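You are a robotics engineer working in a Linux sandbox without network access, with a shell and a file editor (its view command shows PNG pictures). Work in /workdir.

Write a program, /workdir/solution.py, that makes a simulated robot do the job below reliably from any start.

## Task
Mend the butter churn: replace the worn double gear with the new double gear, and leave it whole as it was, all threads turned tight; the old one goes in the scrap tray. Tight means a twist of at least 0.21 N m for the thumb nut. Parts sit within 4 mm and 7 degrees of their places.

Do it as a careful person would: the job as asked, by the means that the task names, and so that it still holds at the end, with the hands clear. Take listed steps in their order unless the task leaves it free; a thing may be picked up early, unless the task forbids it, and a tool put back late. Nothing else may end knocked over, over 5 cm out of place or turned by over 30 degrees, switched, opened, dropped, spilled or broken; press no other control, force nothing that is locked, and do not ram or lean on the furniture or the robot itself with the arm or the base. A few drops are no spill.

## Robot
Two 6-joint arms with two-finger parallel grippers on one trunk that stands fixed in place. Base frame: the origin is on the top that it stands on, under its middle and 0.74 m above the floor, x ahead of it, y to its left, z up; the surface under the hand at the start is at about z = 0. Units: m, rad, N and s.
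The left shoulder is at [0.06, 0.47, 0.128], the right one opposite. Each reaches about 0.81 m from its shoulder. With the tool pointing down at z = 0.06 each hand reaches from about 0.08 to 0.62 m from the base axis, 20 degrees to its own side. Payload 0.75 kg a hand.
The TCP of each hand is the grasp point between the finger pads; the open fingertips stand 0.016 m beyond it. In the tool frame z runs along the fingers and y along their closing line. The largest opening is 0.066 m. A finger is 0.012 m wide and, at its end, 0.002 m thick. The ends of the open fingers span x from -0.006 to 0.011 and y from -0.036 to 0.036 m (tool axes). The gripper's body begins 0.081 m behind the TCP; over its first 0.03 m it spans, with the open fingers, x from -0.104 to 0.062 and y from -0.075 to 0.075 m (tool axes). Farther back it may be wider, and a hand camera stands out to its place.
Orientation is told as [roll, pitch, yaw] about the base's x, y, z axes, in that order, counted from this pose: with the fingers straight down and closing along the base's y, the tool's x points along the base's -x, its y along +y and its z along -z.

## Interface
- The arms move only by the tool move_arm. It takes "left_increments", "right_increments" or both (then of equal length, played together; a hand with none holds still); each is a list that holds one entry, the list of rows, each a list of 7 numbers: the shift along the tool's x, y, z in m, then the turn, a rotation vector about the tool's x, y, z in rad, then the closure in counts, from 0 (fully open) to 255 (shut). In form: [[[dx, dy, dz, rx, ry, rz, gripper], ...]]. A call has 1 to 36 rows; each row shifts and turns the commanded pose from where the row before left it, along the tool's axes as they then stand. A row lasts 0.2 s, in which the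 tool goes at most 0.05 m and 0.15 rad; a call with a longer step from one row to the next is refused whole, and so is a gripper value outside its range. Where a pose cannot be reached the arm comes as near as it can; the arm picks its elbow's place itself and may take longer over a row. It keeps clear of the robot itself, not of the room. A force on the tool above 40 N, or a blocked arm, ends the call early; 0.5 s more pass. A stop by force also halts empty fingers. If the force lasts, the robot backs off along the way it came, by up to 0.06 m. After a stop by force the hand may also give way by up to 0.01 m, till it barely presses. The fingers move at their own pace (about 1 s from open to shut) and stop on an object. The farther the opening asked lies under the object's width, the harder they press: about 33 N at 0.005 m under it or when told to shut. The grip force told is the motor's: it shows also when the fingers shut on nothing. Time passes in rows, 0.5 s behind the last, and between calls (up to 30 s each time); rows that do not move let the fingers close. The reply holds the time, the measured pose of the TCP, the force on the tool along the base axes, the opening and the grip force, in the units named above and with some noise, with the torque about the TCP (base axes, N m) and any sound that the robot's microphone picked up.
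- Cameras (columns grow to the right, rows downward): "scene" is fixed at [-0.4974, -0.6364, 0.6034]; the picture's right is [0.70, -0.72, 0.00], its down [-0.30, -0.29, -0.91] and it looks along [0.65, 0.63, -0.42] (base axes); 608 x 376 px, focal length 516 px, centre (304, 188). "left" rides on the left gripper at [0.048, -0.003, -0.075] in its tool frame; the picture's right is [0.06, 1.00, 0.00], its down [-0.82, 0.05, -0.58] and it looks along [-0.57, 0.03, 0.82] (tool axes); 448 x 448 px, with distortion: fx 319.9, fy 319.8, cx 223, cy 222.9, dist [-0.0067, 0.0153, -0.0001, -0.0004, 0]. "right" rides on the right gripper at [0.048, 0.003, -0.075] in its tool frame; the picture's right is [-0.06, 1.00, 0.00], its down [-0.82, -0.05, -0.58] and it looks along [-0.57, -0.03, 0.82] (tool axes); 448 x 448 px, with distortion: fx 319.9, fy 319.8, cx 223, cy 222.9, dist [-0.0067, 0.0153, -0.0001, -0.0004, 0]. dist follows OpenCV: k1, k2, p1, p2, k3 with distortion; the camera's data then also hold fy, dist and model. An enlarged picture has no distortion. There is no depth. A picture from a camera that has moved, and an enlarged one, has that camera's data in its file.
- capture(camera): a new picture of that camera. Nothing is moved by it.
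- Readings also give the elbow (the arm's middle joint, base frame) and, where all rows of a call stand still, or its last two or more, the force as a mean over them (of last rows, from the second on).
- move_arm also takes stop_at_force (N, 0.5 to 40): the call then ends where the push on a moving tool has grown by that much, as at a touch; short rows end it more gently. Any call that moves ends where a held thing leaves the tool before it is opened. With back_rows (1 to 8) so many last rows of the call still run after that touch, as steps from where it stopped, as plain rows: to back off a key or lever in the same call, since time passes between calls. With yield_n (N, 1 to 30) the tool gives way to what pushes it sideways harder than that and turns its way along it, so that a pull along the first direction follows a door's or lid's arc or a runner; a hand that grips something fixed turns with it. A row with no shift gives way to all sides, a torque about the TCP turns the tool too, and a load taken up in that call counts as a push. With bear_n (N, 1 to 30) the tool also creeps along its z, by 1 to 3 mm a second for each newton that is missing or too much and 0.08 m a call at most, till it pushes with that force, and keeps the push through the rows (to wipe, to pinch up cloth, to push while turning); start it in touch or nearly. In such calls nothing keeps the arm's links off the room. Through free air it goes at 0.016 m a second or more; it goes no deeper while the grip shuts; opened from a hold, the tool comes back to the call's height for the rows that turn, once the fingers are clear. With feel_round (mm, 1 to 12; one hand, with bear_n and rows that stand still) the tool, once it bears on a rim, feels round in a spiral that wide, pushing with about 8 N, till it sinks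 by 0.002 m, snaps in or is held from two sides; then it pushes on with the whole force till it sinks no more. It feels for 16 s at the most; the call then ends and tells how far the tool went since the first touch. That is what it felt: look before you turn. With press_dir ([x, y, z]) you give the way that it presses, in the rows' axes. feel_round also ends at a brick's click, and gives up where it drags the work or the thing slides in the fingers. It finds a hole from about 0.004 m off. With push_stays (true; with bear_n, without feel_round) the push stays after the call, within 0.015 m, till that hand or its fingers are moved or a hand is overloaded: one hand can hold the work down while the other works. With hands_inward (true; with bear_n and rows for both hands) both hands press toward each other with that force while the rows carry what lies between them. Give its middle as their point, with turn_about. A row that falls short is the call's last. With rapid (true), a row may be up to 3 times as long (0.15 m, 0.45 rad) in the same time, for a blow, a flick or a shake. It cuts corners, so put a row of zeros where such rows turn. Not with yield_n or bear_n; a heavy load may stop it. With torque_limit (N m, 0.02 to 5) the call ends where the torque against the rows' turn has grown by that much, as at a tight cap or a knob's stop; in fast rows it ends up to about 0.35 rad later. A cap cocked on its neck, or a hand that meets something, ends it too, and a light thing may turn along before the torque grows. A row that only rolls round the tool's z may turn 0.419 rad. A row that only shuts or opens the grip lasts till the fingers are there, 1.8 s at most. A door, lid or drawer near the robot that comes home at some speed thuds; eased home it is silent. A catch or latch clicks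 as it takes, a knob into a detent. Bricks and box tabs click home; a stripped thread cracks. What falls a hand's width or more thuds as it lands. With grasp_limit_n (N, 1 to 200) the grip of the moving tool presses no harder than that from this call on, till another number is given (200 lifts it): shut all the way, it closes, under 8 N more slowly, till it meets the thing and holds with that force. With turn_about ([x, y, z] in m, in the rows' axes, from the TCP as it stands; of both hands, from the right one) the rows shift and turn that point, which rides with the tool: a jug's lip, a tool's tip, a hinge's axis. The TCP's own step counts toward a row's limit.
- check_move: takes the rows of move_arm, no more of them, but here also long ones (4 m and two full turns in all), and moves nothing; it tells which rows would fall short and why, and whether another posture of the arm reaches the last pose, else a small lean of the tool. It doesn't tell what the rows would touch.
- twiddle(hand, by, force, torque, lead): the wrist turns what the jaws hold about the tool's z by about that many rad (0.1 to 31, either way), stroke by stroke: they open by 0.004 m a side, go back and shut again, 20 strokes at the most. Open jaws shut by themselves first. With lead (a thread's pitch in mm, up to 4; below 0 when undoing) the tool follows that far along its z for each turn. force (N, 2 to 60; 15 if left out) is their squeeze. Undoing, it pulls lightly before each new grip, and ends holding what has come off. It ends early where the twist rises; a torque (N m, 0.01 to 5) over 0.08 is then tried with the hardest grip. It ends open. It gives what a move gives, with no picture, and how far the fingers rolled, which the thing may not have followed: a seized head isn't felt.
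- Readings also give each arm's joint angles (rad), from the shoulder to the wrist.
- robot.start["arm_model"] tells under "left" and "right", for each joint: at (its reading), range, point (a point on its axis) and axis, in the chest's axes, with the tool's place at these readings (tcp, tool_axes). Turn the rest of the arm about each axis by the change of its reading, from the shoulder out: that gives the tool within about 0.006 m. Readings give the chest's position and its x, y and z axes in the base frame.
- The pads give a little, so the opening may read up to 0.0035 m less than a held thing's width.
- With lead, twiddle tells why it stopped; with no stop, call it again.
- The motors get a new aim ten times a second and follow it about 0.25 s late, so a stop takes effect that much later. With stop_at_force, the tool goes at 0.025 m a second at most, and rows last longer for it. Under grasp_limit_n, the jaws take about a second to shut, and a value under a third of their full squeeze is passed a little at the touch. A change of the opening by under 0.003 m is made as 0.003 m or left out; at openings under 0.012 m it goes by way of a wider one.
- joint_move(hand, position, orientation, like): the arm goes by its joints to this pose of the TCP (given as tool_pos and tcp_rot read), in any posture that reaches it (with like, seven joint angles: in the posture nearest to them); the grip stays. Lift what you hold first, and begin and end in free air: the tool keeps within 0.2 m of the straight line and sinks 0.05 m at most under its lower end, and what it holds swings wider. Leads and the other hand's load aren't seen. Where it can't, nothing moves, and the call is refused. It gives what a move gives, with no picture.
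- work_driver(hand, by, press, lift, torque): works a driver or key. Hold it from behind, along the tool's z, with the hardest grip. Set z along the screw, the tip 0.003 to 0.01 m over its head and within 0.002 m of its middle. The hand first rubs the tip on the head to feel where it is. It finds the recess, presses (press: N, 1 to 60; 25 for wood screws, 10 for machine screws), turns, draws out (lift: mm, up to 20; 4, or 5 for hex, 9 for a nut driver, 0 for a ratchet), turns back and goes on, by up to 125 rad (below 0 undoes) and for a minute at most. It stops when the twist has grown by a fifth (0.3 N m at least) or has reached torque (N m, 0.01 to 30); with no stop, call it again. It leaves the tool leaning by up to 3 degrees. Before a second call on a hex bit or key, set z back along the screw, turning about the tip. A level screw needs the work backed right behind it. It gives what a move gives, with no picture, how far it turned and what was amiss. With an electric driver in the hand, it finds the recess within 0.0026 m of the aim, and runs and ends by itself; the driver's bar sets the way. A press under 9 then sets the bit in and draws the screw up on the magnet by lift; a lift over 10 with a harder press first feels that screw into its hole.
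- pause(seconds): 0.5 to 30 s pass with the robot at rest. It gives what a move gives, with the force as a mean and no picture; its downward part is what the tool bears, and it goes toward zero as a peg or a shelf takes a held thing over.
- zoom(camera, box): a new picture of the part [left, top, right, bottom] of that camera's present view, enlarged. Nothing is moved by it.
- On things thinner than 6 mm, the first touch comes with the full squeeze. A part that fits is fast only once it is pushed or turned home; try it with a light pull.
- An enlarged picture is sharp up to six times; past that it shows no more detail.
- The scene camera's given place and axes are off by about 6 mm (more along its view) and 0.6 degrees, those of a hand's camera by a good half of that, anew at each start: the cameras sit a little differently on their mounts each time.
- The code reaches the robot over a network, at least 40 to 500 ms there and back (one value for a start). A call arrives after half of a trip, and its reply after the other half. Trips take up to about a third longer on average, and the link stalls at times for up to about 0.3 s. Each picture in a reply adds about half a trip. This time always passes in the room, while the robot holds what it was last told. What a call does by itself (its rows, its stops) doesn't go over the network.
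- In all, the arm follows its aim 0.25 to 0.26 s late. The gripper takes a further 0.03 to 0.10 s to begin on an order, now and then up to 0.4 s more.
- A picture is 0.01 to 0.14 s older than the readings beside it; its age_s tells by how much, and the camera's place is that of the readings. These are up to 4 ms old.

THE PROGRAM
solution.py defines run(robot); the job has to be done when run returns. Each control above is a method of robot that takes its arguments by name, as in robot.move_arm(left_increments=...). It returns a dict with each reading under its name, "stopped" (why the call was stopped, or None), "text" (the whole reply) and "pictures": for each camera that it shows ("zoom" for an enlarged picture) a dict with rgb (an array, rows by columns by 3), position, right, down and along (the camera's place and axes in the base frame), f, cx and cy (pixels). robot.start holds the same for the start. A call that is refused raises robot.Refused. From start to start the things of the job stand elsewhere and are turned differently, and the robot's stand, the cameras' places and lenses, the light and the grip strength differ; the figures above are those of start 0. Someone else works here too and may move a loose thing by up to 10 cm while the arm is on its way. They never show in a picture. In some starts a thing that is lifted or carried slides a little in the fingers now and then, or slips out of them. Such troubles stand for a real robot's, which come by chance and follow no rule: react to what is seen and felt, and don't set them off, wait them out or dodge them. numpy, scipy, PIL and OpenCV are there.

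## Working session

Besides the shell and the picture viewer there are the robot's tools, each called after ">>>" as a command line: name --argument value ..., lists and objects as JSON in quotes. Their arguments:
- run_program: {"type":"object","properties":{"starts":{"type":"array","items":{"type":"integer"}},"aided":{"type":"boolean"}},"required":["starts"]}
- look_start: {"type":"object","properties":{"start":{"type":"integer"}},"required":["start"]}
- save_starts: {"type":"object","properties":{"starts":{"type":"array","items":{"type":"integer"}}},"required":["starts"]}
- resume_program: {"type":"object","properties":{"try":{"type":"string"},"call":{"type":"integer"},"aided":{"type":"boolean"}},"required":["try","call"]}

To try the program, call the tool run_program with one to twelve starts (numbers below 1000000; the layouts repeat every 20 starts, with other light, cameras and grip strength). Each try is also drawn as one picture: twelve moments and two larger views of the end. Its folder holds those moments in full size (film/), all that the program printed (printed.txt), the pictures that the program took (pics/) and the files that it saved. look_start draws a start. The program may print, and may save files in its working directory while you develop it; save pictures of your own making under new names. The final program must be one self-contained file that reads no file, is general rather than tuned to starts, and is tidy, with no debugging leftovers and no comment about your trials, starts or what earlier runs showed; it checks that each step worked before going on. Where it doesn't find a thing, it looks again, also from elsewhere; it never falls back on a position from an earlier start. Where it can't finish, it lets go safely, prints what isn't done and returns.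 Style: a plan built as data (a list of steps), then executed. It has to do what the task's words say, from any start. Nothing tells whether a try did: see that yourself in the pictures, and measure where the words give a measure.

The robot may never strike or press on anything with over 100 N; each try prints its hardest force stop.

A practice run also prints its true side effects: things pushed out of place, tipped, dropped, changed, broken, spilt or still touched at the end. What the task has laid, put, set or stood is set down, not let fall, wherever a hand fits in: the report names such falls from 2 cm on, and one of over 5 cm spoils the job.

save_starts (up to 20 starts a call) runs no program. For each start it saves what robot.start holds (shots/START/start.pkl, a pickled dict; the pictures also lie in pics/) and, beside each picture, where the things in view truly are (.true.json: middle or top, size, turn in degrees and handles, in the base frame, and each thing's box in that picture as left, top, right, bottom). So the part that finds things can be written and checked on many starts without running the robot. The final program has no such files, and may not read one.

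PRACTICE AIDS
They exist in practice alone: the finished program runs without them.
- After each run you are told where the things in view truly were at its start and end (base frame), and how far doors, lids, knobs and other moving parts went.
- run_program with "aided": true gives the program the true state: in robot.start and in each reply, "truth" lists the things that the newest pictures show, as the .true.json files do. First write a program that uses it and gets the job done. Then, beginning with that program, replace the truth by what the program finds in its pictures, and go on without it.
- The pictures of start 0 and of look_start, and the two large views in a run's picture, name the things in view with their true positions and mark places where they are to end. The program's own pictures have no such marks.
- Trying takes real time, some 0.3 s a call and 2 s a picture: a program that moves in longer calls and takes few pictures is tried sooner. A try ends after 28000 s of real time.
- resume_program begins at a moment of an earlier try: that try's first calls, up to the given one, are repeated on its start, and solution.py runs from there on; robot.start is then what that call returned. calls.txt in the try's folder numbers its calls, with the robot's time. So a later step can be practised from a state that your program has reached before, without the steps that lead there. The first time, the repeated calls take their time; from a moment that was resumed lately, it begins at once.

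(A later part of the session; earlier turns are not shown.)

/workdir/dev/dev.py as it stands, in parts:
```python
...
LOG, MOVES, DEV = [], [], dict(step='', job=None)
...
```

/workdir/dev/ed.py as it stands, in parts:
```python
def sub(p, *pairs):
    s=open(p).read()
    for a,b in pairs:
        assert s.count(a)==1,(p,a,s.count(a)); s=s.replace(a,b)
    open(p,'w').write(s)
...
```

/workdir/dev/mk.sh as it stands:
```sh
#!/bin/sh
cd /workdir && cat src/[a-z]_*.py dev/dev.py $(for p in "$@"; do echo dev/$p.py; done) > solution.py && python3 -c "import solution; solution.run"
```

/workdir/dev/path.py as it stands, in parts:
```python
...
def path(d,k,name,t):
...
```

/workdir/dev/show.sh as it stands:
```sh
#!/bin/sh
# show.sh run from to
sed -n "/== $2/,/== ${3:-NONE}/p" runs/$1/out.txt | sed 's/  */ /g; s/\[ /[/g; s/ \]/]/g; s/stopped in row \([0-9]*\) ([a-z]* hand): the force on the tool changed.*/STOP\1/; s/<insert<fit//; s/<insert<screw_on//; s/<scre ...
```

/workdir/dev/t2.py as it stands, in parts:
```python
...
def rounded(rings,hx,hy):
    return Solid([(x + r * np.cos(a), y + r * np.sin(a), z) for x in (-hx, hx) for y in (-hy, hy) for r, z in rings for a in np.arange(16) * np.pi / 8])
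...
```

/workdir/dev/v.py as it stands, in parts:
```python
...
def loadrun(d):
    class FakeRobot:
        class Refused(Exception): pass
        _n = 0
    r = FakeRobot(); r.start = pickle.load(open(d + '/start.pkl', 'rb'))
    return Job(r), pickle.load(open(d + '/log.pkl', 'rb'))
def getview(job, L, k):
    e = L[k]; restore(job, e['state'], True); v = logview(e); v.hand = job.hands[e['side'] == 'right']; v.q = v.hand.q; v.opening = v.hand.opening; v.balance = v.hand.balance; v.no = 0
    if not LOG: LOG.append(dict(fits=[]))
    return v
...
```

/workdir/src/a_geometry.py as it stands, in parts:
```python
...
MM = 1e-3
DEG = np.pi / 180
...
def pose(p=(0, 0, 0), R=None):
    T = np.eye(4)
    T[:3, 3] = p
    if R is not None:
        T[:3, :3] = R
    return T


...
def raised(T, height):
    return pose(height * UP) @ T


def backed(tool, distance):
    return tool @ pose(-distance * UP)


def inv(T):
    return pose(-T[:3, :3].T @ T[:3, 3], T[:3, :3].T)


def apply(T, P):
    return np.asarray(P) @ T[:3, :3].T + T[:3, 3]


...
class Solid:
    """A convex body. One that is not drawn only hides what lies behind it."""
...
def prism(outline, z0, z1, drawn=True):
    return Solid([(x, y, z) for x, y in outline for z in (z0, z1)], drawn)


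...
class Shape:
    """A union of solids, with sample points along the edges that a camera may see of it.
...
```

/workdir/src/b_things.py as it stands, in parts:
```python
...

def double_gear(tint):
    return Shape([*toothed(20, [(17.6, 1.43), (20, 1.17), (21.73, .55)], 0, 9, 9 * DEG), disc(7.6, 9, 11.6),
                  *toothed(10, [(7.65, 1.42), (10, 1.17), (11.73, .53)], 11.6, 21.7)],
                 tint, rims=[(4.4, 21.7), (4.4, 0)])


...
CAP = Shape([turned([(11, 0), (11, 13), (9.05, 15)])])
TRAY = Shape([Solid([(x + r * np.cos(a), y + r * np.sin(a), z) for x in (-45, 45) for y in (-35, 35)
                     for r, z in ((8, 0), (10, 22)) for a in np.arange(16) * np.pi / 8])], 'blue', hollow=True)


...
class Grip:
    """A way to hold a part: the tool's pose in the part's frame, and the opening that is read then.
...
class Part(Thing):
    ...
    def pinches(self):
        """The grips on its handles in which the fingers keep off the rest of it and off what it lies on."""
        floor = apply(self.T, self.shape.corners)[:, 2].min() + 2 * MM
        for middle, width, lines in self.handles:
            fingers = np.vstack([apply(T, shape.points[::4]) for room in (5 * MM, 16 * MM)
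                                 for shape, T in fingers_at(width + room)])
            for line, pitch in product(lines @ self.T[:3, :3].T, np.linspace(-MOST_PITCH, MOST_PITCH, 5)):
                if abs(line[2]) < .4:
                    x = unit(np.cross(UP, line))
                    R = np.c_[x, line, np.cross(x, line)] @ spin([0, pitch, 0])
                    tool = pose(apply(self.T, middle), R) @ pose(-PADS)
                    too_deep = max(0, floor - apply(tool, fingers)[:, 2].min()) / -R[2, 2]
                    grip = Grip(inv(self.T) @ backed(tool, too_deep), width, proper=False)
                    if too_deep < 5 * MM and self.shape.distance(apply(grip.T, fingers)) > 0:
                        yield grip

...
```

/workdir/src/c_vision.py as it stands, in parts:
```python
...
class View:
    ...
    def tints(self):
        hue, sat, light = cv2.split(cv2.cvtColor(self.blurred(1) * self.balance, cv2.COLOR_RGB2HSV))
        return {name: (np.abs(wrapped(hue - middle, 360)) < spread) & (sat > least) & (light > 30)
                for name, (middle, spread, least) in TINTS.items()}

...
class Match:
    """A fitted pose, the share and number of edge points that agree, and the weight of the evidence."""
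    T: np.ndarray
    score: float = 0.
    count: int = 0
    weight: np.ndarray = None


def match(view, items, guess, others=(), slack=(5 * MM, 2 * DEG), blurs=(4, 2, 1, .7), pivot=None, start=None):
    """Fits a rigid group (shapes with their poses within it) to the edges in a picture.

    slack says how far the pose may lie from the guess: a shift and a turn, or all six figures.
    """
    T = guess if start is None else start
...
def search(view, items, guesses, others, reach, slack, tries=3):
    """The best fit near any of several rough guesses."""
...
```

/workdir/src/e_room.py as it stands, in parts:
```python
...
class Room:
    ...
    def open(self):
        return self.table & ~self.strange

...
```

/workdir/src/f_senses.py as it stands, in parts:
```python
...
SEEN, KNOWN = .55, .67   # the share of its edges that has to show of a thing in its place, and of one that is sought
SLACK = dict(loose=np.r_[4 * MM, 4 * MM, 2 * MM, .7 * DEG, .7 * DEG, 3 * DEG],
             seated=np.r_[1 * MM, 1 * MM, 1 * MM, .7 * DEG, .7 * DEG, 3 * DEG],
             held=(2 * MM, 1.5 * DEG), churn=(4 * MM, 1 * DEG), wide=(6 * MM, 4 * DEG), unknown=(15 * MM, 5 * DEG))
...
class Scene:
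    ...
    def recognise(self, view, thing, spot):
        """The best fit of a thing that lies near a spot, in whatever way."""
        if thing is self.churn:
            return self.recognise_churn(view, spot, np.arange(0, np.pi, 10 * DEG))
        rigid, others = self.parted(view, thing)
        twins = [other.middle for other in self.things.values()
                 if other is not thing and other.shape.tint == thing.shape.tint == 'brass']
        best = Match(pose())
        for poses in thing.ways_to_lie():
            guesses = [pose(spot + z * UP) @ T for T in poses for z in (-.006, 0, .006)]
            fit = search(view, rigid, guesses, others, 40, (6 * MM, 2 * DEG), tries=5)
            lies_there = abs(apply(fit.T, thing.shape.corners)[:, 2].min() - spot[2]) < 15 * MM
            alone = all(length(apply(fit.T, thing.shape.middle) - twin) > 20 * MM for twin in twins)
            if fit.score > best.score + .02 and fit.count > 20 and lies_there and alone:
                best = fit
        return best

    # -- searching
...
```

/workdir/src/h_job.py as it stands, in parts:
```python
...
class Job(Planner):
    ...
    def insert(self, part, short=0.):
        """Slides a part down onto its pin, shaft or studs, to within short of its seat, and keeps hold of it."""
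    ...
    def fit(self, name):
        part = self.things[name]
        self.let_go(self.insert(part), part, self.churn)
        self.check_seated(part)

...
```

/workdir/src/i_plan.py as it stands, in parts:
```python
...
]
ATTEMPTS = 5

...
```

View /workdir/pics/a.png

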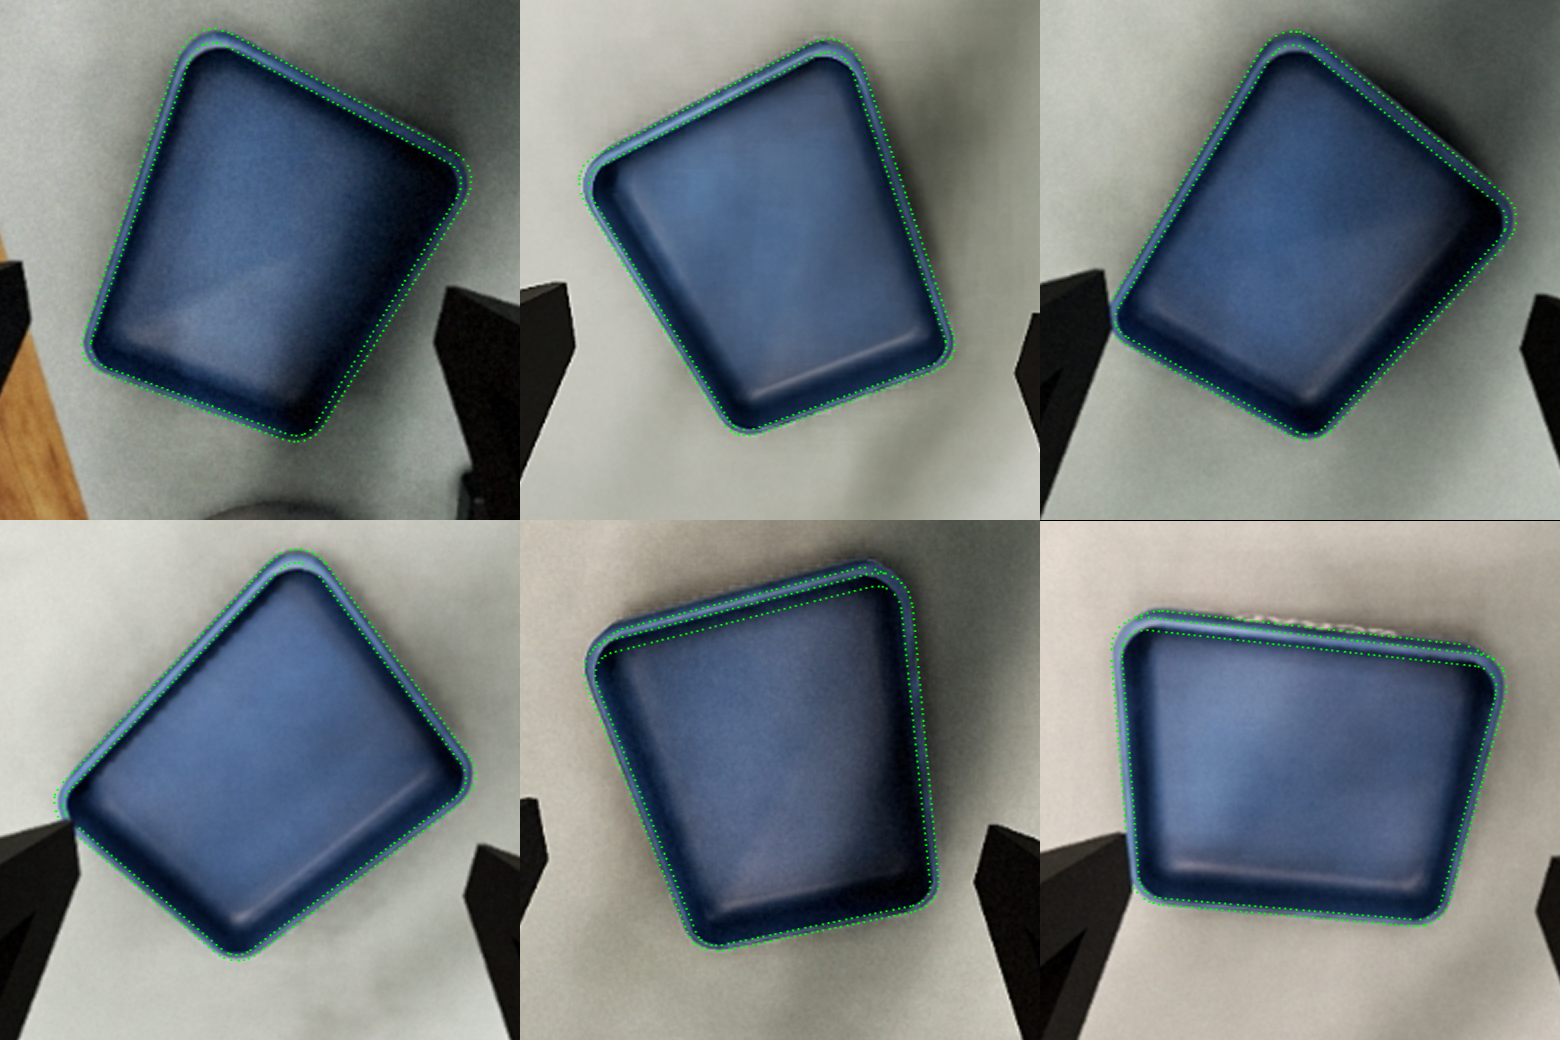

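```bash
cd /workdir && cp -r src src_026 && cat dev/ed.py && python3 - <<'E'
import sys; sys.path.insert(0,'dev')
from ed import sub,cut
sub('src/b_things.py',
("""TRAY = Shape([Solid([(x + r * np.cos(a), y + r * np.sin(a), z) for x in (-45, 45) for y in (-35, 35)
                     for r, z in ((8, 0), (10, 22)) for a in np.arange(16) * np.pi / 8])], 'blue', hollow=True)
""","""TRAY = Shape([rounded(43, 33, 12, 0, 22), rounded(43, 33, 9.3, 21, 22.3)], 'blue', hollow=True)
"""),
("""def double_gear(tint):""","""def rounded(x, y, r, z0, z1):
    corners = np.array(list(product((-x, x), (-y, y))))
    return prism(np.vstack([corners + [r * np.cos(a), r * np.sin(a)] for a in np.arange(16) * np.pi / 8]), z0, z1)


def double_gear(tint):"""),
("""        floor = apply(self.T, self.shape.corners)[:, 2].min() + 2 * MM
""","""        floor = max(0, apply(self.T, self.shape.corners)[:, 2].min()) + 2.5 * MM
"""),
("""                    too_deep = max(0, floor - apply(tool, fingers)[:, 2].min()) / -R[2, 2]
                    grip = Grip(inv(self.T) @ backed(tool, too_deep), width, proper=False)
""","""                    too_deep = max(0, floor - apply(tool, fingers)[:, 2].min())
                    grip = Grip(inv(self.T) @ raised(tool, too_deep), width, proper=False)
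"""))
sub('src/i_plan.py',("ATTEMPTS = 5","ATTEMPTS = 8"))
sub('src/f_senses.py',
("""        best = Match(pose())
        for poses""","""        fits = [Match(pose())]
        for poses"""),
("""            fit = search(view, rigid, guesses, others, 40, (6 * MM, 2 * DEG), tries=5)
            lies_there = abs(apply(fit.T, thing.shape.corners)[:, 2].min() - spot[2]) < 15 * MM
""","""            fit = search(view, rigid, guesses, others, 40, SLACK['lying'], tries=5)
            lies_there = abs(apply(fit.T, thing.shape.corners)[:, 2].min() - spot[2]) < 12 * MM
"""),
("""            if fit.score > best.score + .02 and fit.count > 20 and lies_there and alone:
                best = fit
        return best
""","""            if fit.count > 20 and lies_there and alone:
                fits.append(fit)
        return max(fits, key=lambda fit: (fit.score > KNOWN, fit.evidence))
"""),
("""             held=(2""","""             lying=np.r_[6 * MM, 6 * MM, 6 * MM, 2 * DEG, 2 * DEG, 4 * DEG],
             held=(2"""))
sub('src/c_vision.py',
("""    weight: np.ndarray = None

""","""    weight: np.ndarray = None

    @property
    def evidence(self):
        \"\"\"The edge points that agree, less those that don't, which count for more.\"\"\"
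        return self.count * (2.5 - 1.5 / self.score) if self.count else -np.inf

"""),
("the share and number of edge points that agree, and the weight of the evidence","the share and number of edge points that agree, and how firmly they fix it"))
E
cat > dev/t3.py <<'E'
exec(open('/workdir/dev/v.py').read().split("if __name__")[0])
import re
def one(r):
    try: job,L=loadrun(r)
    except Exception as e: return
    DEV['job']=job
    txt=open(r+'/out.txt').read()
    for k,name,sp in re.findall(r'recognise\[(\d+)\] (%s) \[([^\]]*)\]'%sys.argv[1],txt):
        k=int(k); v=getview(job,L,k); spot=np.array(sp.split(),float)*1e-3
        print(r[5:],k,end=' ')
        job.recognise(v,job.things[name],spot)
for r in sys.argv[2:]: one(r)
E
OMP_NUM_THREADS=1 python3 dev/t3.py 'scrap tray' runs/02[0-6]* | cut -c1-170 > /tmp/o1 & OMP_NUM_THREADS=1 python3 dev/t3.py 'new gear|first nut' runs/02[0-6]* | cut -c1-200 >/tmp/o2; wait; cat /tmp/o1 /tmp/o2
```

```text
def sub(p, *pairs):
    s=open(p).read()
    for a,b in pairs:
        assert s.count(a)==1,(p,a,s.count(a)); s=s.replace(a,b)
    open(p,'w').write(s)
def cut(p, start, end, new):
    s=open(p).read(); a=s.index(start); b=s.index(end,a) if end else len(s)
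    open(p,'w').write(s[:a]+new+s[b:])
020_start40 40   recognise[0] scrap tray [ 85.21 157.99   0.  ] 0.87/385 [ 87.24 147.98  -1.96] yaw 107.9 tilt 0.3
020_start41 20   recognise[0] scrap tray [312.88  95.21   0.  ] 0.67/220 [318.35  85.72  -2.35] yaw 104.9 tilt 1.0
020_start42 20   recognise[0] scrap tray [137.51 235.69   0.  ] 0.87/389 [142.47 225.69  -2.31] yaw 123.9 tilt 0.9
020_start43 20   recognise[0] scrap tray [175.79 133.09   0.  ] 0.71/260 [176.09 125.62  -1.53] yaw 62.7 tilt 0.8
020_start44 20   recognise[0] scrap tray [291.09  86.87   0.  ] 0.86/422 [293.17  80.72   0.43] yaw 81.1 tilt 0.9
020_start46 20   recognise[0] scrap tray [141.92 165.08   0.  ] 0.79/361 [144.52 158.45  -1.91] yaw 41.5 tilt 0.9
020_start47 20   recognise[0] scrap tray [ 93.64 152.27   0.  ] 0.86/378 [ 93.8  143.69  -1.  ] yaw 82.9 tilt 0.5
020_start49 20   recognise[0] scrap tray [ 46.75 157.12   0.  ] 0.78/368 [ 46.28 152.1   -0.08] yaw 10.0 tilt 0.6
020_start51 20   recognise[0] scrap tray [ 17.81 169.88   0.  ] 0.85/382 [ 15.22 161.2   -1.65] yaw 61.0 tilt 0.8
021_start41 20   recognise[0] scrap tray [310.71  95.26   0.  ] 0.82/367 [314.61  88.49  -0.51] yaw 105.8 tilt 0.5
021_start43 20   recognise[0] scrap tray [171.96 132.19   0.  ] 0.86/399 [175.09 126.18  -0.8 ] yaw 62.3 tilt 0.9
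024_start60 20   recognise[0] scrap tray [ 85.13 161.24   0.  ] 0.78/349 [ 87.65 149.94  -2.69] yaw 107.9 tilt 0.6
024_start65 20   recognise[0] scrap tray [259.61 195.27   0.  ] 0.97/440 [262.44 189.61   0.94] yaw 82.3 tilt 1.1
024_start68 20   recognise[0] scrap tray [ 58.6  258.35   0.  ] 0.72/349 [ 62.61 246.96  -1.3 ] yaw 106.3 tilt 0.5
024_start71 20   recognise[0] scrap tray [ 14.05 171.39   0.  ] 0.80/387 [ 15.34 162.04  -1.68] yaw 61.0 tilt 0.9
025_start71 20   recognise[0] scrap tray [ 13.51 170.62   0.  ] 0.81/392 [ 14.75 161.28  -1.29] yaw 60.8 tilt 0.8
025_start72 20   recognise[0] scrap tray [255.66  89.93   0.  ] 0.93/401 [261.31  83.56  -1.93] yaw 146.5 tilt 0.6
025_start73 20   recognise[0] scrap tray [ 69.56 250.49   0.  ] 0.84/420 [ 70.8  242.74  -1.94] yaw 61.5 tilt 0.7
025_start85 20   recognise[0] scrap tray [258.9  196.01   0.  ] 0.96/437 [261.51 190.23   0.74] yaw 82.3 tilt 1.2
026_start88 20   recognise[0] scrap tray [ 60.79 256.66   0.  ] 0.79/397 [ 62.34 247.23  -0.62] yaw 106.1 tilt 2.8
026_start94 20   recognise[0] scrap tray [289.88  78.62   0.  ] 0.80/387 [293.34  74.55  -0.94] yaw 29.2 tilt 0.4
026_start94 20   recognise[0] scrap tray [293.87  74.43   0.  ] 0.80/386 [293.35  74.56  -0.95] yaw 29.2 tilt 0.3
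020_start40 41   recognise[0] new gear [120.25 -32.39   0.  ] 0.88/365 0.50/192 0.47/142 0.90/250 [121.8  -26.57   0.68] yaw 15.4 tilt 0.4
020_start41 21   recognise[0] new gear [156.46 106.4    0.  ] 0.86/366 0.40/177 0.48/142 0.90/253 [158.49 101.17   1.19] yaw 29.6 tilt 0.3
020_start42 21   recognise[0] new gear [ 213.74 -258.53    0.  ] 0.14/44 0.24/76 0.35/102 0.15/37 [ 219.99 -219.56   24.21] yaw 109.9 tilt 179.0
020_start42 22   recognise[0] new gear [256.93 108.94   0.  ] 0.91/350 0.53/180 0.59/226 0.93/241 [263.11  99.9   -1.49] yaw 10.3 tilt 0.2
020_start43 21   recognise[0] new gear [294.72  -2.11   0.  ] 0.88/363 0.43/152 0.52/146 0.89/240 [297.66   3.37   0.13] yaw 28.9 tilt 0.2
020_start44 21   recognise[0] new gear [168.08  28.07   0.  ] 0.80/342 0.45/185 0.47/148 0.81/231 [168.87  24.13   2.06] yaw 20.1 tilt 0.2
020_start46 21   recognise[0] new gear [210.53 289.4    0.  ] 0.89/366 0.45/199 0.60/172 0.91/254 [214.67 284.65   0.01] yaw 16.7 tilt 0.2
020_start47 21   recognise[0] new gear [288.35 147.92   0.  ] 0.85/352 0.41/154 0.54/145 0.85/234 [290.69 143.92   1.62] yaw -0.3 tilt 0.3
020_start49 21   recognise[0] new gear [244.47  68.54   0.  ] 0.85/352 0.43/162 0.50/147 0.88/243 [246.43  61.5    1.69] yaw 10.2 tilt 0.0
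020_start51 21   recognise[0] new gear [176.43 132.97   0.  ] 0.87/307 0.47/139 0.54/189 0.89/224 [179.76 124.09   0.2 ] yaw 19.3 tilt 0.9
021_start41 21   recognise[0] new gear [156.24 106.81   0.  ] 0.84/350 0.41/160 0.50/144 0.88/244 [158.02 101.84   0.96] yaw 29.7 tilt 0.1
021_start41 40   recognise[0] first nut [ 162.15 -264.93    0.  ] 0.00/30 0.00/23 0.00/30 [0. 0. 0.] yaw 0.0 tilt 0.0
021_start41 41   recognise[0] first nut [ 198.42 -370.52    0.  ] 0.00/47 0.00/82 0.00/40 [0. 0. 0.] yaw 0.0 tilt 0.0
021_start41 42   recognise[0] first nut [ 225.06 -246.61    0.  ] 0.00/25 0.00/25 0.00/30 [0. 0. 0.] yaw 0.0 tilt 0.0
021_start43 21   recognise[0] new gear [294.4   -2.94   0.  ] 0.86/352 0.46/198 0.56/153 0.91/247 [297.52   2.94   0.23] yaw 28.9 tilt 0.3
024_start60 21   recognise[0] new gear [125.03 -32.68   0.  ] 0.87/351 0.47/207 0.52/153 0.89/242 [125.5  -26.57   0.4 ] yaw 15.3 tilt 0.4
024_start65 21   recognise[0] new gear [158.61  98.95   0.  ] 0.90/373 0.49/215 0.57/165 0.91/249 [160.03  93.24   1.22] yaw 21.6 tilt 0.2
024_start68 21   recognise[0] new gear [361.73 125.51   0.  ] 0.89/361 0.50/185 0.61/177 0.90/245 [365.12 120.32   0.22] yaw 31.8 tilt 0.3
024_start71 21   recognise[0] new gear [180.81 126.75   0.  ] 0.91/296 0.58/163 0.53/168 0.88/210 [179.93 125.    -0.03] yaw 19.6 tilt 0.9
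025_start71 21   recognise[0] new gear [179.39 127.29   0.  ] 0.88/297 0.54/150 0.61/127 0.86/209 [179.84 124.17   0.28] yaw 19.3 tilt 0.8
025_start72 21   recognise[0] new gear [124.23 105.07   0.  ] 0.88/363 0.47/170 0.57/153 0.92/248 [118.24 105.7    0.45] yaw -4.0 tilt 0.2
025_start73 21   recognise[0] new gear [ 70.47 -40.22   0.  ] 0.88/362 0.48/210 0.51/147 0.90/246 [ 92.17 -31.03   1.54] yaw 18.3 tilt 0.2
025_start73 41   recognise[0] first nut [169.37  21.64   0.  ] 0.09/20 0.09/25 0.09/36 [162.71  12.57  17.46] yaw 177.0 tilt 90.1
025_start73 42   recognise[0] first nut [ 2.21 93.81  0.  ] 0.00/13 0.00/14 0.00/18 [0. 0. 0.] yaw 0.0 tilt 0.0
025_start73 44   recognise[0] first nut [ -1.21 -72.99   0.  ] 0.00/17 0.00/17 0.00/28 [0. 0. 0.] yaw 0.0 tilt 0.0
025_start73 45   recognise[0] first nut [175.86  16.18   0.  ] 0.05/17 0.07/16 0.01/9 [0. 0. 0.] yaw 0.0 tilt 0.0
025_start73 47   recognise[0] first nut [ 226.8  -209.58    0.  ] 0.00/0 0.00/15 0.00/0 [0. 0. 0.] yaw 0.0 tilt 0.0
025_start73 48   recognise[0] first nut [ 185.9  -334.37    0.  ] 0.00/13 0.00/23 0.00/10 [0. 0. 0.] yaw 0.0 tilt 0.0
025_start73 49   recognise[0] first nut [ -48.44 -243.39    0.  ] 0.08/16 0.17/15 0.15/28 [ -83.22 -230.81   16.14] yaw 29.9 tilt 178.9
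025_start85 21   recognise[0] new gear [179.37 121.81   0.  ] 0.34/132 0.46/199 0.39/140 0.28/78 [166.57  95.1   11.07] yaw 61.2 tilt 179.0
025_start85 22   recognise[0] new gear [178.04  99.63   0.  ] 0.87/361 0.44/169 0.56/163 0.89/247 [159.39  94.72   0.89] yaw 21.7 tilt 0.4
026_start88 21   recognise[0] new gear [361.65 123.2   -0.  ] 0.90/402 0.44/179 0.57/172 0.91/276 [364.22 120.09   0.51] yaw 31.8 tilt 0.6
026_start88 43   recognise[0] first nut [167.42 275.46   0.  ] 0.95/118 0.48/60 0.56/104 [167.01 275.89  -0.93] yaw -0.2 tilt 0.4
026_start88 45   recognise[0] first nut [124.67 287.63   0.  ] 0.83/115 0.61/62 0.92/197 [125.22 286.34  13.78] yaw -124.2 tilt 179.1
026_start88 48   recognise[0] first nut [129.67 300.28   0.  ] 0.76/105 0.52/82 0.87/183 [130.44 299.32  13.38] yaw 70.5 tilt 179.4
026_start88 51   recognise[0] first nut [160.11 302.29   0.  ] 0.85/115 0.53/74 0.91/186 [161.07 301.22  13.55] yaw 1.5 tilt 179.6
026_start88 53   recognise[0] first nut [165.15 295.79   0.  ] 0.84/111 0.53/71 0.90/180 [166.1  294.69  14.05] yaw -45.0 tilt 179.2
026_start88 56   recognise[0] first nut [124.45 283.01   0.  ] 0.85/113 0.57/76 0.93/186 [125.17 281.82  14.2 ] yaw -167.3 tilt 179.7
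026_start88 59   recognise[0] first nut [122.27 283.     0.  ] 0.84/114 0.60/80 0.93/188 [123.07 281.8   13.95] yaw -38.2 tilt 179.5
026_start88 62   recognise[0] first nut [129.48 286.     0.  ] 0.86/114 0.58/75 0.93/188 [130.22 284.81  14.18] yaw -133.0 tilt 179.7
026_start88 66   recognise[0] first nut [126.85 281.91   0.  ] 0.84/109 0.61/78 0.90/178 [127.68 280.59  13.94] yaw -3.8 tilt 179.7
026_start88 70   recognise[0] first nut [129.99 280.58   0.  ] 0.83/107 0.56/74 0.92/179 [130.75 279.07  13.68] yaw 86.6 tilt 179.4
026_start88 73   recognise[0] first nut [130.3  285.18   0.  ] 0.88/117 0.53/87 0.96/194 [131.   284.13  14.54] yaw -90.9 tilt 179.3
026_start88 76   recognise[0] first nut [165.12 297.15   0.  ] 0.82/106 0.57/74 0.94/184 [166.18 295.85  13.86] yaw -101.6 tilt 179.4
026_start88 79   recognise[0] first nut [113.05 293.82   0.  ] 0.78/119 0.62/89 0.92/204 [112.94 292.93  13.94] yaw -150.4 tilt 179.4
026_start88 83   recognise[0] first nut [125.36 286.79   0.  ] 0.85/115 0.58/80 0.92/187 [125.92 285.57  14.16] yaw 107.1 tilt 178.9
026_start88 86   recognise[0] first nut [137.24 306.15   0.  ] 0.78/108 0.49/78 0.89/189 [137.96 305.33  13.98] yaw -105.0 tilt 179.4
026_start88 89   recognise[0] first nut [166.54 293.61   0.  ] 0.86/108 0.52/81 0.95/181 [167.73 292.3   14.16] yaw -63.5 tilt 178.8
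026_start88 92   recognise[0] first nut [128.1  286.28   0.  ] 0.85/112 0.54/70 0.93/184 [128.87 285.04  13.89] yaw 150.3 tilt 179.8
026_start94 21   recognise[0] new gear [110.99  41.16  -0.  ] 0.85/378 0.39/192 0.46/138 0.87/256 [111.35  37.22   0.32] yaw 6.0 tilt 0.1
026_start94 43   recognise[0] first nut [115.36 -39.2    0.  ] 0.68/132 0.38/62 0.30/124 [111.55 -31.86  -0.86] yaw 0.3 tilt 0.5
026_start94 45   recognise[0] first nut [140.13 -30.44   0.  ] 0.82/134 0.46/64 0.52/120 [138.07 -29.69  -0.55] yaw 0.0 tilt 0.7all:630: RuntimeWarning: divide by zero encountered in scalar divide
```

```bash
cd /workdir && python3 - <<'E'
import sys; sys.path.insert(0,'dev')
from ed import sub,cut
sub('src/b_things.py',
("""TRAY = Shape([rounded(43, 33, 12, 0, 22), rounded(43, 33, 9.3, 21, 22.3)], 'blue', hollow=True)
""","""TRAY = Shape([rounded(43, 33, 12, 0, 22), rounded(43, 33, 9.3, 21, 22.3)], 'blue',
             keep=lambda P: P[:, 2] > 21.9, hollow=True)
"""))
sub('src/c_vision.py',("if self.count else -np.inf","if self.score else -np.inf"),("(light > 30)","(light > 20)"))
E
OMP_NUM_THREADS=1 python3 dev/t3.py 'scrap tray' runs/02[0-6]* | cut -c1-170
```

```text
020_start40 40   recognise[0] scrap tray [ 85.21 157.99   0.  ] 0.92/363 [ 87.15 148.77  -1.29] yaw 107.9 tilt 0.6
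020_start41 20   recognise[0] scrap tray [312.88  95.21   0.  ] 0.77/186 [315.91  87.57  -0.16] yaw 105.7 tilt 0.3
020_start42 20   recognise[0] scrap tray [137.51 235.69   0.  ] 0.85/337 [142.21 226.3   -1.82] yaw 124.0 tilt 0.5
020_start43 20   recognise[0] scrap tray [175.79 133.09   0.  ] 0.85/218 [175.69 126.27  -0.92] yaw 62.7 tilt 0.7
020_start44 20   recognise[0] scrap tray [291.09  86.87   0.  ] 0.85/330 [292.8   81.27   1.17] yaw 81.3 tilt 0.4
020_start46 20   recognise[0] scrap tray [141.92 165.08   0.  ] 0.85/321 [144.09 159.26  -1.01] yaw 41.7 tilt 0.3
020_start47 20   recognise[0] scrap tray [ 93.64 152.27   0.  ] 0.90/347 [ 93.71 143.96  -0.74] yaw 82.9 tilt 0.4
020_start49 20   recognise[0] scrap tray [ 46.75 157.12   0.  ] 0.94/357 [ 46.28 152.04  -0.15] yaw 9.9 tilt 0.6
020_start51 20   recognise[0] scrap tray [ 17.81 169.88   0.  ] 0.93/367 [ 15.32 161.94  -0.93] yaw 60.8 tilt 0.3
021_start41 20   recognise[0] scrap tray [310.71  95.26   0.  ] 0.93/363 [314.42  88.7   -0.18] yaw 105.8 tilt 0.5
021_start43 20   recognise[0] scrap tray [171.96 132.19   0.  ] 0.89/344 [174.61 126.99   0.48] yaw 62.6 tilt 0.6
024_start60 20   recognise[0] scrap tray [ 85.13 161.24   0.  ] 0.87/339 [ 87.59 150.46  -2.28] yaw 107.8 tilt 0.5
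024_start65 20   recognise[0] scrap tray [259.61 195.27   0.  ] 0.98/380 [262.03 189.88   1.56] yaw 82.3 tilt 0.3
024_start68 20   recognise[0] scrap tray [ 58.6  258.35   0.  ] 0.84/319 [ 62.56 247.66  -0.69] yaw 106.3 tilt 0.4
024_start71 20   recognise[0] scrap tray [ 14.05 171.39   0.  ] 0.92/371 [ 15.29 162.61  -1.01] yaw 60.9 tilt 0.3
025_start71 20   recognise[0] scrap tray [ 13.51 170.62   0.  ] 0.91/367 [ 14.76 161.91  -0.54] yaw 60.7 tilt 0.2
025_start72 20   recognise[0] scrap tray [255.66  89.93   0.  ] 0.95/359 [261.04  84.08  -1.19] yaw 146.5 tilt 0.5
025_start73 20   recognise[0] scrap tray [ 69.56 250.49   0.  ] 0.86/333 [ 70.65 243.28  -1.17] yaw 61.5 tilt 0.5
025_start85 20   recognise[0] scrap tray [258.9  196.01   0.  ] 0.98/376 [261.11 190.51   1.4 ] yaw 82.3 tilt 0.4
026_start88 20   recognise[0] scrap tray [ 60.79 256.66   0.  ] 0.86/347 [ 62.07 248.41  -0.32] yaw 106.2 tilt 0.1
026_start94 20   recognise[0] scrap tray [289.88  78.62   0.  ] 0.91/358 [293.26  74.69  -0.8 ] yaw 29.2 tilt 0.5
026_start94 20   recognise[0] scrap tray [293.87  74.43   0.  ] 0.91/358 [293.26  74.69  -0.81] yaw 29.2 tilt 0.5
```

```bash
cd /workdir && sh dev/mk.sh drop p5
```

```text
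(no output)
```

>>> run_program --starts '[90,92]' --aided true

```text
start 90: the program ran to its end; ended at 642 s after 275 calls; force stops 0; side effects: churn nut0 on the floor; picture: runs/029_start90/film.png
truly, at the start (base frame, m): churn frame middle [0.143, -0.241, 0.096], turned -132.0 degrees; churn jar middle [0.143, -0.241, 0.078], turned -132.0 degrees; churn paddle middle [0.143, -0.241, 0.094], turned -132.0 degrees; gear plate middle [0.143, -0.241, 0.148], turned -132.0 degrees; new double gear middle [0.213, -0.001, 0.011], turned -13.0 degrees; crank gear middle [0.143, -0.241, 0.183], turned -132.0 degrees; gear bridge middle [0.143, -0.241, 0.16], turned -132.0 degrees; crank collar middle [0.143, -0.241, 0.183], turned -132.0 degrees; churn crank middle [0.147, -0.244, 0.208], turned -132.0 degrees; crank cap middle [0.143, -0.241, 0.211], turned -132.0 degrees; thumb nut middle [0.192, -0.187, 0.186], turned -132.0 degrees; worn double gear middle [0.119, -0.219, 0.153], turned -132.0 degrees; churn scrap top [0.112, 0.21, 0.004], turned 141.0 degrees; window gable middle [0.32, 0.575, 0.073], turned 90.0 degrees; door gable middle [0.38, 0.575, 0.073], turned 90.0 degrees; leaflet middle [0.398, -0.276, 0.133], turned -91.0 degrees
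truly, at the end (base frame, m): churn frame middle [0.143, -0.241, 0.096], turned -132.0 degrees; churn jar middle [0.143, -0.241, 0.078], turned -132.0 degrees; churn paddle middle [0.143, -0.241, 0.094], turned -132.0 degrees; gear plate middle [0.143, -0.241, 0.148], turned -132.0 degrees; new double gear middle [0.213, -0.001, 0.011], turned -13.0 degrees; crank gear middle [0.143, -0.241, 0.183], turned -132.0 degrees; gear bridge middle [0.143, -0.241, 0.16], turned -132.0 degrees; crank collar middle [0.021, -0.162, 0.005], turned -45.0 degrees; churn crank middle [-0.009, -0.222, 0.021], turned -104.0 degrees; crank cap middle [-0.008, -0.282, 0.008], turned -70.0 degrees; worn double gear middle [0.119, -0.219, 0.153], turned -132.0 degrees; churn scrap top [0.112, 0.21, 0.004], turned 141.0 degrees; scrap tray middle [0.112, 0.21, 0.011], turned 141.0 degrees; leaflet middle [0.398, -0.276, 0.133], turned -91.0 degrees; window gable middle [0.32, 0.575, 0.073], turned 90.0 degrees; door gable middle [0.38, 0.575, 0.073], turned 90.0 degrees
FOUND scrap tray after 1 pictures at [112. 212.  10.] tilt 0 None view 20
FOUND new gear after 1 pictures at [215.  -2.  12.] tilt 1 None view 21
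drop first nut 75 1: the part slipped out of the right hand
drop first nut 75 1: the first nut is not to be found

start 92: the program ran to its end; ended at 437 s after 201 calls; force stops 0; side effects: none; picture: runs/029_start92/film.png
truly, at the start (base frame, m): churn frame middle [0.132, -0.213, 0.096], turned -21.0 degrees; churn jar middle [0.132, -0.213, 0.078], turned -21.0 degrees; churn paddle middle [0.132, -0.213, 0.094], turned -21.0 degrees; gear plate middle [0.132, -0.213, 0.148], turned -21.0 degrees; small gear middle [0.132, -0.213, 0.148], turned -21.0 degrees; new double gear middle [0.114, 0.107, 0.011], turned 140.0 degrees; crank gear middle [0.132, -0.213, 0.183], turned -21.0 degrees; gear bridge middle [0.132, -0.213, 0.16], turned -21.0 degrees; crank collar middle [0.132, -0.213, 0.183], turned -21.0 degrees; churn crank middle [0.134, -0.209, 0.208], turned -21.0 degrees; crank cap middle [0.132, -0.213, 0.211], turned -21.0 degrees; churn scrap top [0.256, 0.082, 0.004], turned -34.0 degrees; window gable middle [0.32, 0.575, 0.073], turned 90.0 degrees; door gable middle [0.38, 0.575, 0.073], turned 90.0 degrees; leaflet middle [0.476, -0.24, 0.133], turned -86.0 degrees; gingerbread wall middle [0.44, 0.575, 0.045], turned 90.0 degrees
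truly, at the end (base frame, m): churn frame middle [0.132, -0.213, 0.096], turned -21.0 degrees; churn jar middle [0.132, -0.213, 0.078], turned -21.0 degrees; churn paddle middle [0.132, -0.213, 0.094], turned -21.0 degrees; gear plate middle [0.132, -0.213, 0.148], turned -21.0 degrees; small gear middle [0.132, -0.213, 0.148], turned -21.0 degrees; new double gear middle [0.109, 0.282, 0.011], turned 141.0 degrees; crank gear middle [0.132, -0.213, 0.183], turned -21.0 degrees; gear bridge middle [0.132, -0.213, 0.16], turned -21.0 degrees; crank collar middle [-0.04, -0.241, 0.005], turned 21.0 degrees; churn crank middle [0.227, -0.384, 0.021], turned 176.0 degrees; crank cap middle [-0.011, -0.28, 0.008], turned 124.0 degrees; thumb nut middle [0.253, -0.454, 0.015], turned -22.0 degrees; thumb nut middle [0.2, -0.238, 0.186], turned -21.0 degrees; churn scrap top [0.256, 0.082, 0.004], turned -34.0 degrees; scrap tray middle [0.256, 0.082, 0.011], turned -34.0 degrees; window gable middle [0.32, 0.575, 0.073], turned 90.0 degrees
solution.py:417: RuntimeWarning: invalid value encountered in arcsin
  pitch, slope = np.clip(np.arctan2(x, -z), -MOST_PITCH, MOST_PITCH), np.clip(np.arcsin(y), -.17, .17)
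FOUND scrap tray after 1 pictures at [260.  85.  11.] tilt 0 None view 20
FOUND new gear after 1 pictures at [117. 106.  12.] tilt 0 None view 21
DROP first nut 75 from [ 266. -446.  114.]
drop first nut 75 1: dropped
FOUND first nut after 1 pictures at [ 269. -448.    9.] tilt 95 None view 43
drop first nut 75 1: the fingers do not get round the first nut
drop first nut 75 1: there is no room on the table for the first nut
drop first nut 75 1: there is no room on the table for the first nut
drop first nut 75 1: there is no room on the table for the first nut
drop first nut 75 1: there is no room on the table for the first nut
drop first nut 75 1: there is no room on the table for the first nut
drop first nut 75 1: there is no room on the table for the first nut
```

```bash
cd /workdir && W=200 sh dev/show.sh 029_start90 'unscrew' | tail -n +1 | awk 'NR>60' | grep -v "travel<look_at\|travel<survey" | cut -c1-200 | head -70
```

```text
 r #143 t276 grip<regrip<unscrew p [191.67 -188.27 206.11] r-2.85 miss F [0.8 1.2 0.2] Mz 0.01 w42.9 
 r #144 t280 regrip<unscrew p [192.55 -189.45 206.3] r2.84 miss F [0. 0.4 -0.9] Mz -0.03 w42.9 
 see[38] churn True 0.80/773 change [0.01 -0.08 0.08 -0.02 -0.08 -0.05] tilt 0.1 z 0.6
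 see[38] first nut True 0.87/157 change [0. -0.01 0.17 -0.44 -0.02 -0.25] place [0.34 0.33 5.68 0.26 0.17 0.47]
 r #146 t281 go<settle<regrip p [190.47 -188.48 207.79] r2.86 miss [-0.55 -0.91 0.99 0.1 -0.03 -0.38] F [-0.7 -1.5 -1.7] Mz 0.04 w42.9 
 r #147 t282 go<settle<regrip p [191.48 -188.2 207.47] r2.85 miss [0.46 -0.63 0.67 0.05 -0.19 0.19] F [-1.5 -2.1 -0.7] Mz -0.01 w42.9 
 r #148 t283 go<settle<regrip p [190.62 -186.06 206.05] r2.85 miss [-0.4 1.51 -0.75 0.19 0.42 0.02] F [-0.9 -1.2 -0.2] Mz 0.04 w42.9 
 r #149 t284 go<settle<regrip p [192.49 -187.81 206.38] r2.85 miss [1.46 -0.25 -0.43 -0.36 -0.14 -0.15] F [0.4 0.7 -0.4] Mz -0.01 w42.9 
 r #150 t285 grip<regrip<unscrew p [190.87 -188.4 206.39] r2.85 miss F [1.5 2.6 1.7] Mz 0.00 w28.9 
 r #151 t288 turn<unscrew p [190.58 -188.05 207.27] r-2.84 miss F [-0.1 0.8 0.1] Mz -0.03 w28.9 
 r #152 t289 grip<regrip<unscrew p [191.65 -189.06 207.35] r-2.85 miss F [0.2 0.6 -0.3] Mz -0.01 w42.9 
 r #153 t292 regrip<unscrew p [192.04 -189.4 207.37] r2.84 miss F [0.6 0.6 0.3] Mz 0.00 w42.9 
 see[39] churn True 0.79/764 change [0.09 -0.18 -0.35 0.04 0.11 0.02] tilt 0.0 z 0.2
 see[39] first nut True 0.88/161 change [0.09 -0.09 -0.24 0.24 -0.32 0.74] place [0.35 0.45 6.57 0.33 0.57 1.21]
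 r #155 t294 go<settle<regrip p [191.8 -187.3 207.56] r2.85 miss [0.64 0.65 0.27 0.06 -0.02 -0.13] F [1.1 1.9 0.9] Mz 0.01 w42.9 
 r #156 t295 go<settle<regrip p [189.99 -187.91 206.84] r2.84 miss [-1.17 0.05 -0.44 0.21 -0.15 0.2] F [1.3 2.7 0.6] Mz -0.04 w42.9 
 r #157 t296 go<settle<regrip p [191.7 -187.31 208.22] r2.84 miss [0.54 0.65 0.94 0.56 -0.25 0.13] F [-0.6 -1.4 -0.7] Mz 0.00 w42.9 
 r #158 t297 go<settle<regrip p [190.97 -188.49 207.98] r2.85 miss [-0.2 -0.53 0.69 -0.22 0.14 -0.23] F [-0.4 -2.2 -0.7] Mz 0.01 w42.9 
 r #159 t298 grip<regrip<unscrew p [190.97 -188.49 208.08] r2.85 miss F [-0.5 -0.5 0.6] Mz -0.01 w28.9 
 r #160 t301 turn<unscrew p [190.77 -187.81 208.31] r-2.85 miss F [-1.6 -2.6 0.4] Mz 0.03 w28.9 
 r #161 t302 grip<lift<unscrew p [190.77 -187.82 208.3] r-2.85 miss F [-1.4 -1.2 2.3] Mz -0.02 w28.9 
 r #162 t303 go<lift<unscrew p [190.56 -186.85 220.5] r-2.85 miss [-0.14 0.94 -0.8 0. 0.01 0.08] F [-0.1 -0.4 -1.9] Mz -0.02 w28.9 
 r #163 t311 travel<bring<park p [-40.81 -162.23 65.38] r0.03 miss [0.65 -1.91 2.29 0.32 -0.23 0.2] F [-0.3 0.2 0.8] Mz -0.01 w28.9 
 see[40] first nut True 0.91/161 change [-1.37 -0.78 -0.58 -1.2 0.27 -0.01] tilt 0.9 z 41.7
 r #165 t313 go<touch_down<park p [-39.64 -159.01 38.98] r0.03 miss [0.56 1.02 0.32 -0.07 0.17 0.13] F [-1.1 0.5 0.6] Mz -0.01 w28.9 
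 r #166 t315 go<touch_down<park p [-40.67 -160.14 23.44] r0.04 miss [-0.47 -0.11 11.79 -0.31 -0.41 0.55] F [0.1 -0.3 -1.] Mz 0.01 w28.9 STOP10
 r #167 t316 grip<let_go<park p [-40.57 -160.44 23.14] r0.04 miss F [0.5 1.4 -0.7] Mz -0.02 w42.9 
 r #168 t318 go<let_go<park p [-40.48 -161.23 45.03] r0.03 miss [0.3 -0.27 -0.87 -0.67 -0.16 0.03] F [-0.5 0.7 -3.] Mz 0.01 w42.9 
 see[41] first nut True 0.84/127 change [0.25 0.56 -0.47 -0.11 0.43 0.04] tilt 0.4 z -0.7
 done True real 323
== drop first nut 75 1 from call 169
 r #170 t321 travel<reach_for<take p [-39.19 -160.42 47.67] r0.55 miss [0.84 -1.09 2.35 0.45 0.24 -0.03] F [-0.9 1. 0.6] Mz -0.01 w42.9 
 see[42] first nut True 0.84/127 change [0.02 -0.14 -0.11 0.66 0.04 -0.01] tilt 0.2 z -0.8
 r #172 t323 go<reach_for<take p [-39.77 -159.64 36.52] r0.56 miss [0.21 0.32 -0.69 0.08 0.07 -0.21] F [-0.1 0.3 1.8] Mz 0.02 w42.9 
 r #173 t324 go<reach_for<take p [-40.73 -160.25 21.78] r0.55 miss [-0.73 -0.34 0.08 0. -0.18 0.74] F [-0.6 -0.1 1.6] Mz -0.01 w42.9 
 r #174 t325 grip<lift<take p [-40.83 -160.13 21.68] r0.54 miss F [-0.1 -0.6 7.8] Mz 0.04 w28.9 
 r #175 t327 go<lift<take p [-40.22 -161.05 33.3] r0.55 miss [0.61 -0.84 -3.38 -0.2 -0.22 -0.46] F [1.5 0.7 -2.3] Mz 0.01 w28.9 
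 LOST #176 [-39.97 -160.44 124.18] 0.0 ['heard: thud', 'stopped in row 7 (right hand): the held thing left the tool; the commanded pose is now the measured one']
drop first nut 75 1: the part slipped out of the right hand
 r #177 t330 grip<write_off_drops<take_stock p [-40.17 -160.53 124.19] r0.36 miss [-0.24 -0.13 1.72 0.22 0.23 -19.29] F [0.8 0.3 -0.2] Mz -0.05 w42.9 heard: thud
 recognise[43] first nut [-39.91 -159.98 0.] 0.07/16 0.00/5 0.00/6 [0. 0. 0.] yaw 0.0 tilt 0.0
 r #188 t362 travel<rest<travel p [259.45 -472.41 358.27] r0.01 miss [-0.45 -2.51 -1.71 1. 0.36 -0.42] F [1.6 0.6 1.4] Mz 0.01 w42.9 
 see[49] churn True 0.89/599 change [-4.58 -2.1 -0.09 -0.16 0.13 -0.51] tilt 0.2 z 0.1
 recognise[49] first nut [16.71 66.84 0.] 0.00/19 0.00/27 0.00/24 [0. 0. 0.] yaw 0.0 tilt 0.0
 l #198 t397 travel<rest<travel p [260.87 469.47 363.91] r-0.05 miss [0.78 -0.62 3.93 -0.27 -1.08 0.01] F [1.8 -0.7 1.1] Mz -0.02 w66.1 
 r #205 t408 travel<rest<travel p [254.17 -469.62 357.12] r0.01 miss [-5.72 0.29 -2.86 0.2 0.92 0.49] F [2.1 0. 2.1] Mz -0.01 w42.9 
 recognise[54] first nut [271.15 122.35 -0.] 0.00/6 0.00/4 0.00/14 [0. 0. 0.] yaw 0.0 tilt 0.0
 l #208 t422 travel<rest<travel p [261.4 466.92 359.08] r-0.06 miss [1.31 -3.16 -0.9 -0.37 -0.45 -0.33] F [1.1 -0.8 2.6] Mz 0.02 w66.1 
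 r #215 t440 travel<rest<travel p [262.23 -468.67 355.86] r0.01 miss [2.33 1.23 -4.13 1.08 1.29 0.49] F [-1.2 0. -1.5] Mz 0.00 w42.9 
 see[58] churn True 0.92/160 change [1.28 -2.86 -3.29 0.22 -0.3 0.49] tilt 0.2 z -3.2
 recognise[58] first nut [158.43 32.44 0.] 0.00/7 0.09/48 0.00/15 [168.9 13.25 22.23] yaw 36.8 tilt 90.9
 see[59] churn True 0.93/99 change [-2.61 2.55 0.23 1.22 -0.31 -0.32] tilt 1.4 z -2.9
 recognise[59] first nut [187.22 59.89 0.] 0.00/29 0.00/24 0.00/30 [0. 0. 0.] yaw 0.0 tilt 0.0
 see[66] churn True 0.92/290 change [1.88 0.81 1.88 -1.09 0.72 -0.4] tilt 0.3 z -1.1
 recognise[66] first nut [82.76 17.95 0.] 0.00/6 0.00/23 0.00/18 [0. 0. 0.] yaw 0.0 tilt 0.0
 l #234 t488 travel<rest<travel p [260.15 468.36 362.12] r-0.04 miss [0.06 -1.73 2.13 -0.51 -1.09 -0.62] F [1.2 -0.4 1.4] Mz 0.02 w66.1 
 see[67] churn True 0.56/164 0.41/103 change [2.13 3.1 -0.35 -0.25 0.14 -0.92] tilt 0.4 z -1.4
 recognise[67] first nut [81.43 -300.81 20.98] 0.00/15 0.00/19 0.00/43 [0. 0. 0.] yaw 0.0 tilt 0.0
 see[68] churn True 0.80/1142 change [1.64 -1.73 1.53 0.04 -0.6 1.7] tilt 0.2 z 0.1
 recognise[68] first nut [112.48 -267.24 140.8] 0.08/29 0.31/31 0.13/30 [111.96 -249.72 157.85] yaw 36.5 tilt 90.0
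 see[69] churn True 0.57/348 0.17/489 change [1.02 2.32 -1.97 -0.23 1.09 -0.61] tilt 0.9 z -1.8
 recognise[69] first nut [133.47 -310.85 22.1] 0.00/34 0.00/35 0.00/29 [0. 0. 0.] yaw 0.0 tilt 0.0
 see[70] churn True 0.83/945 change [-0.48 -2.27 1.28 0.1 -0.84 0.65] tilt 0.1 z -0.6
 recognise[70] first nut [144.26 -278.09 140.3] 0.00/50 0.00/69 0.00/32 [0. 0. 0.] yaw 0.0 tilt 0.0
 see[71] churn True 0.85/991 change [-0.61 -0.15 0.42 0.19 0.02 0.07] tilt 0.1 z -0.1
 recognise[71] first nut [185.31 -279.98 21.52] 0.00/48 0.00/40 0.00/53 [0. 0. 0.] yaw 0.0 tilt 0.0
 see[72] churn True 0.85/857 change [0.2 -0.14 -0.2 -0.08 -0.19 -0.17] tilt 0.2 z -0.3
 recognise[72] first nut [171.53 -267.58 141.81] 0.00/29 0.00/61 0.00/45 [0. 0. 0.] yaw 0.0 tilt 0.0
 see[73] churn True 0.87/698 change [-0.4 0.28 0.15 0.49 0.33 0.05] tilt 0.5 z -0.2
 recognise[73] first nut [212.14 -226.02 21.84] 0.00/33 0.00/20 0.00/45 [0. 0. 0.] yaw 0.0 tilt 0.0
```

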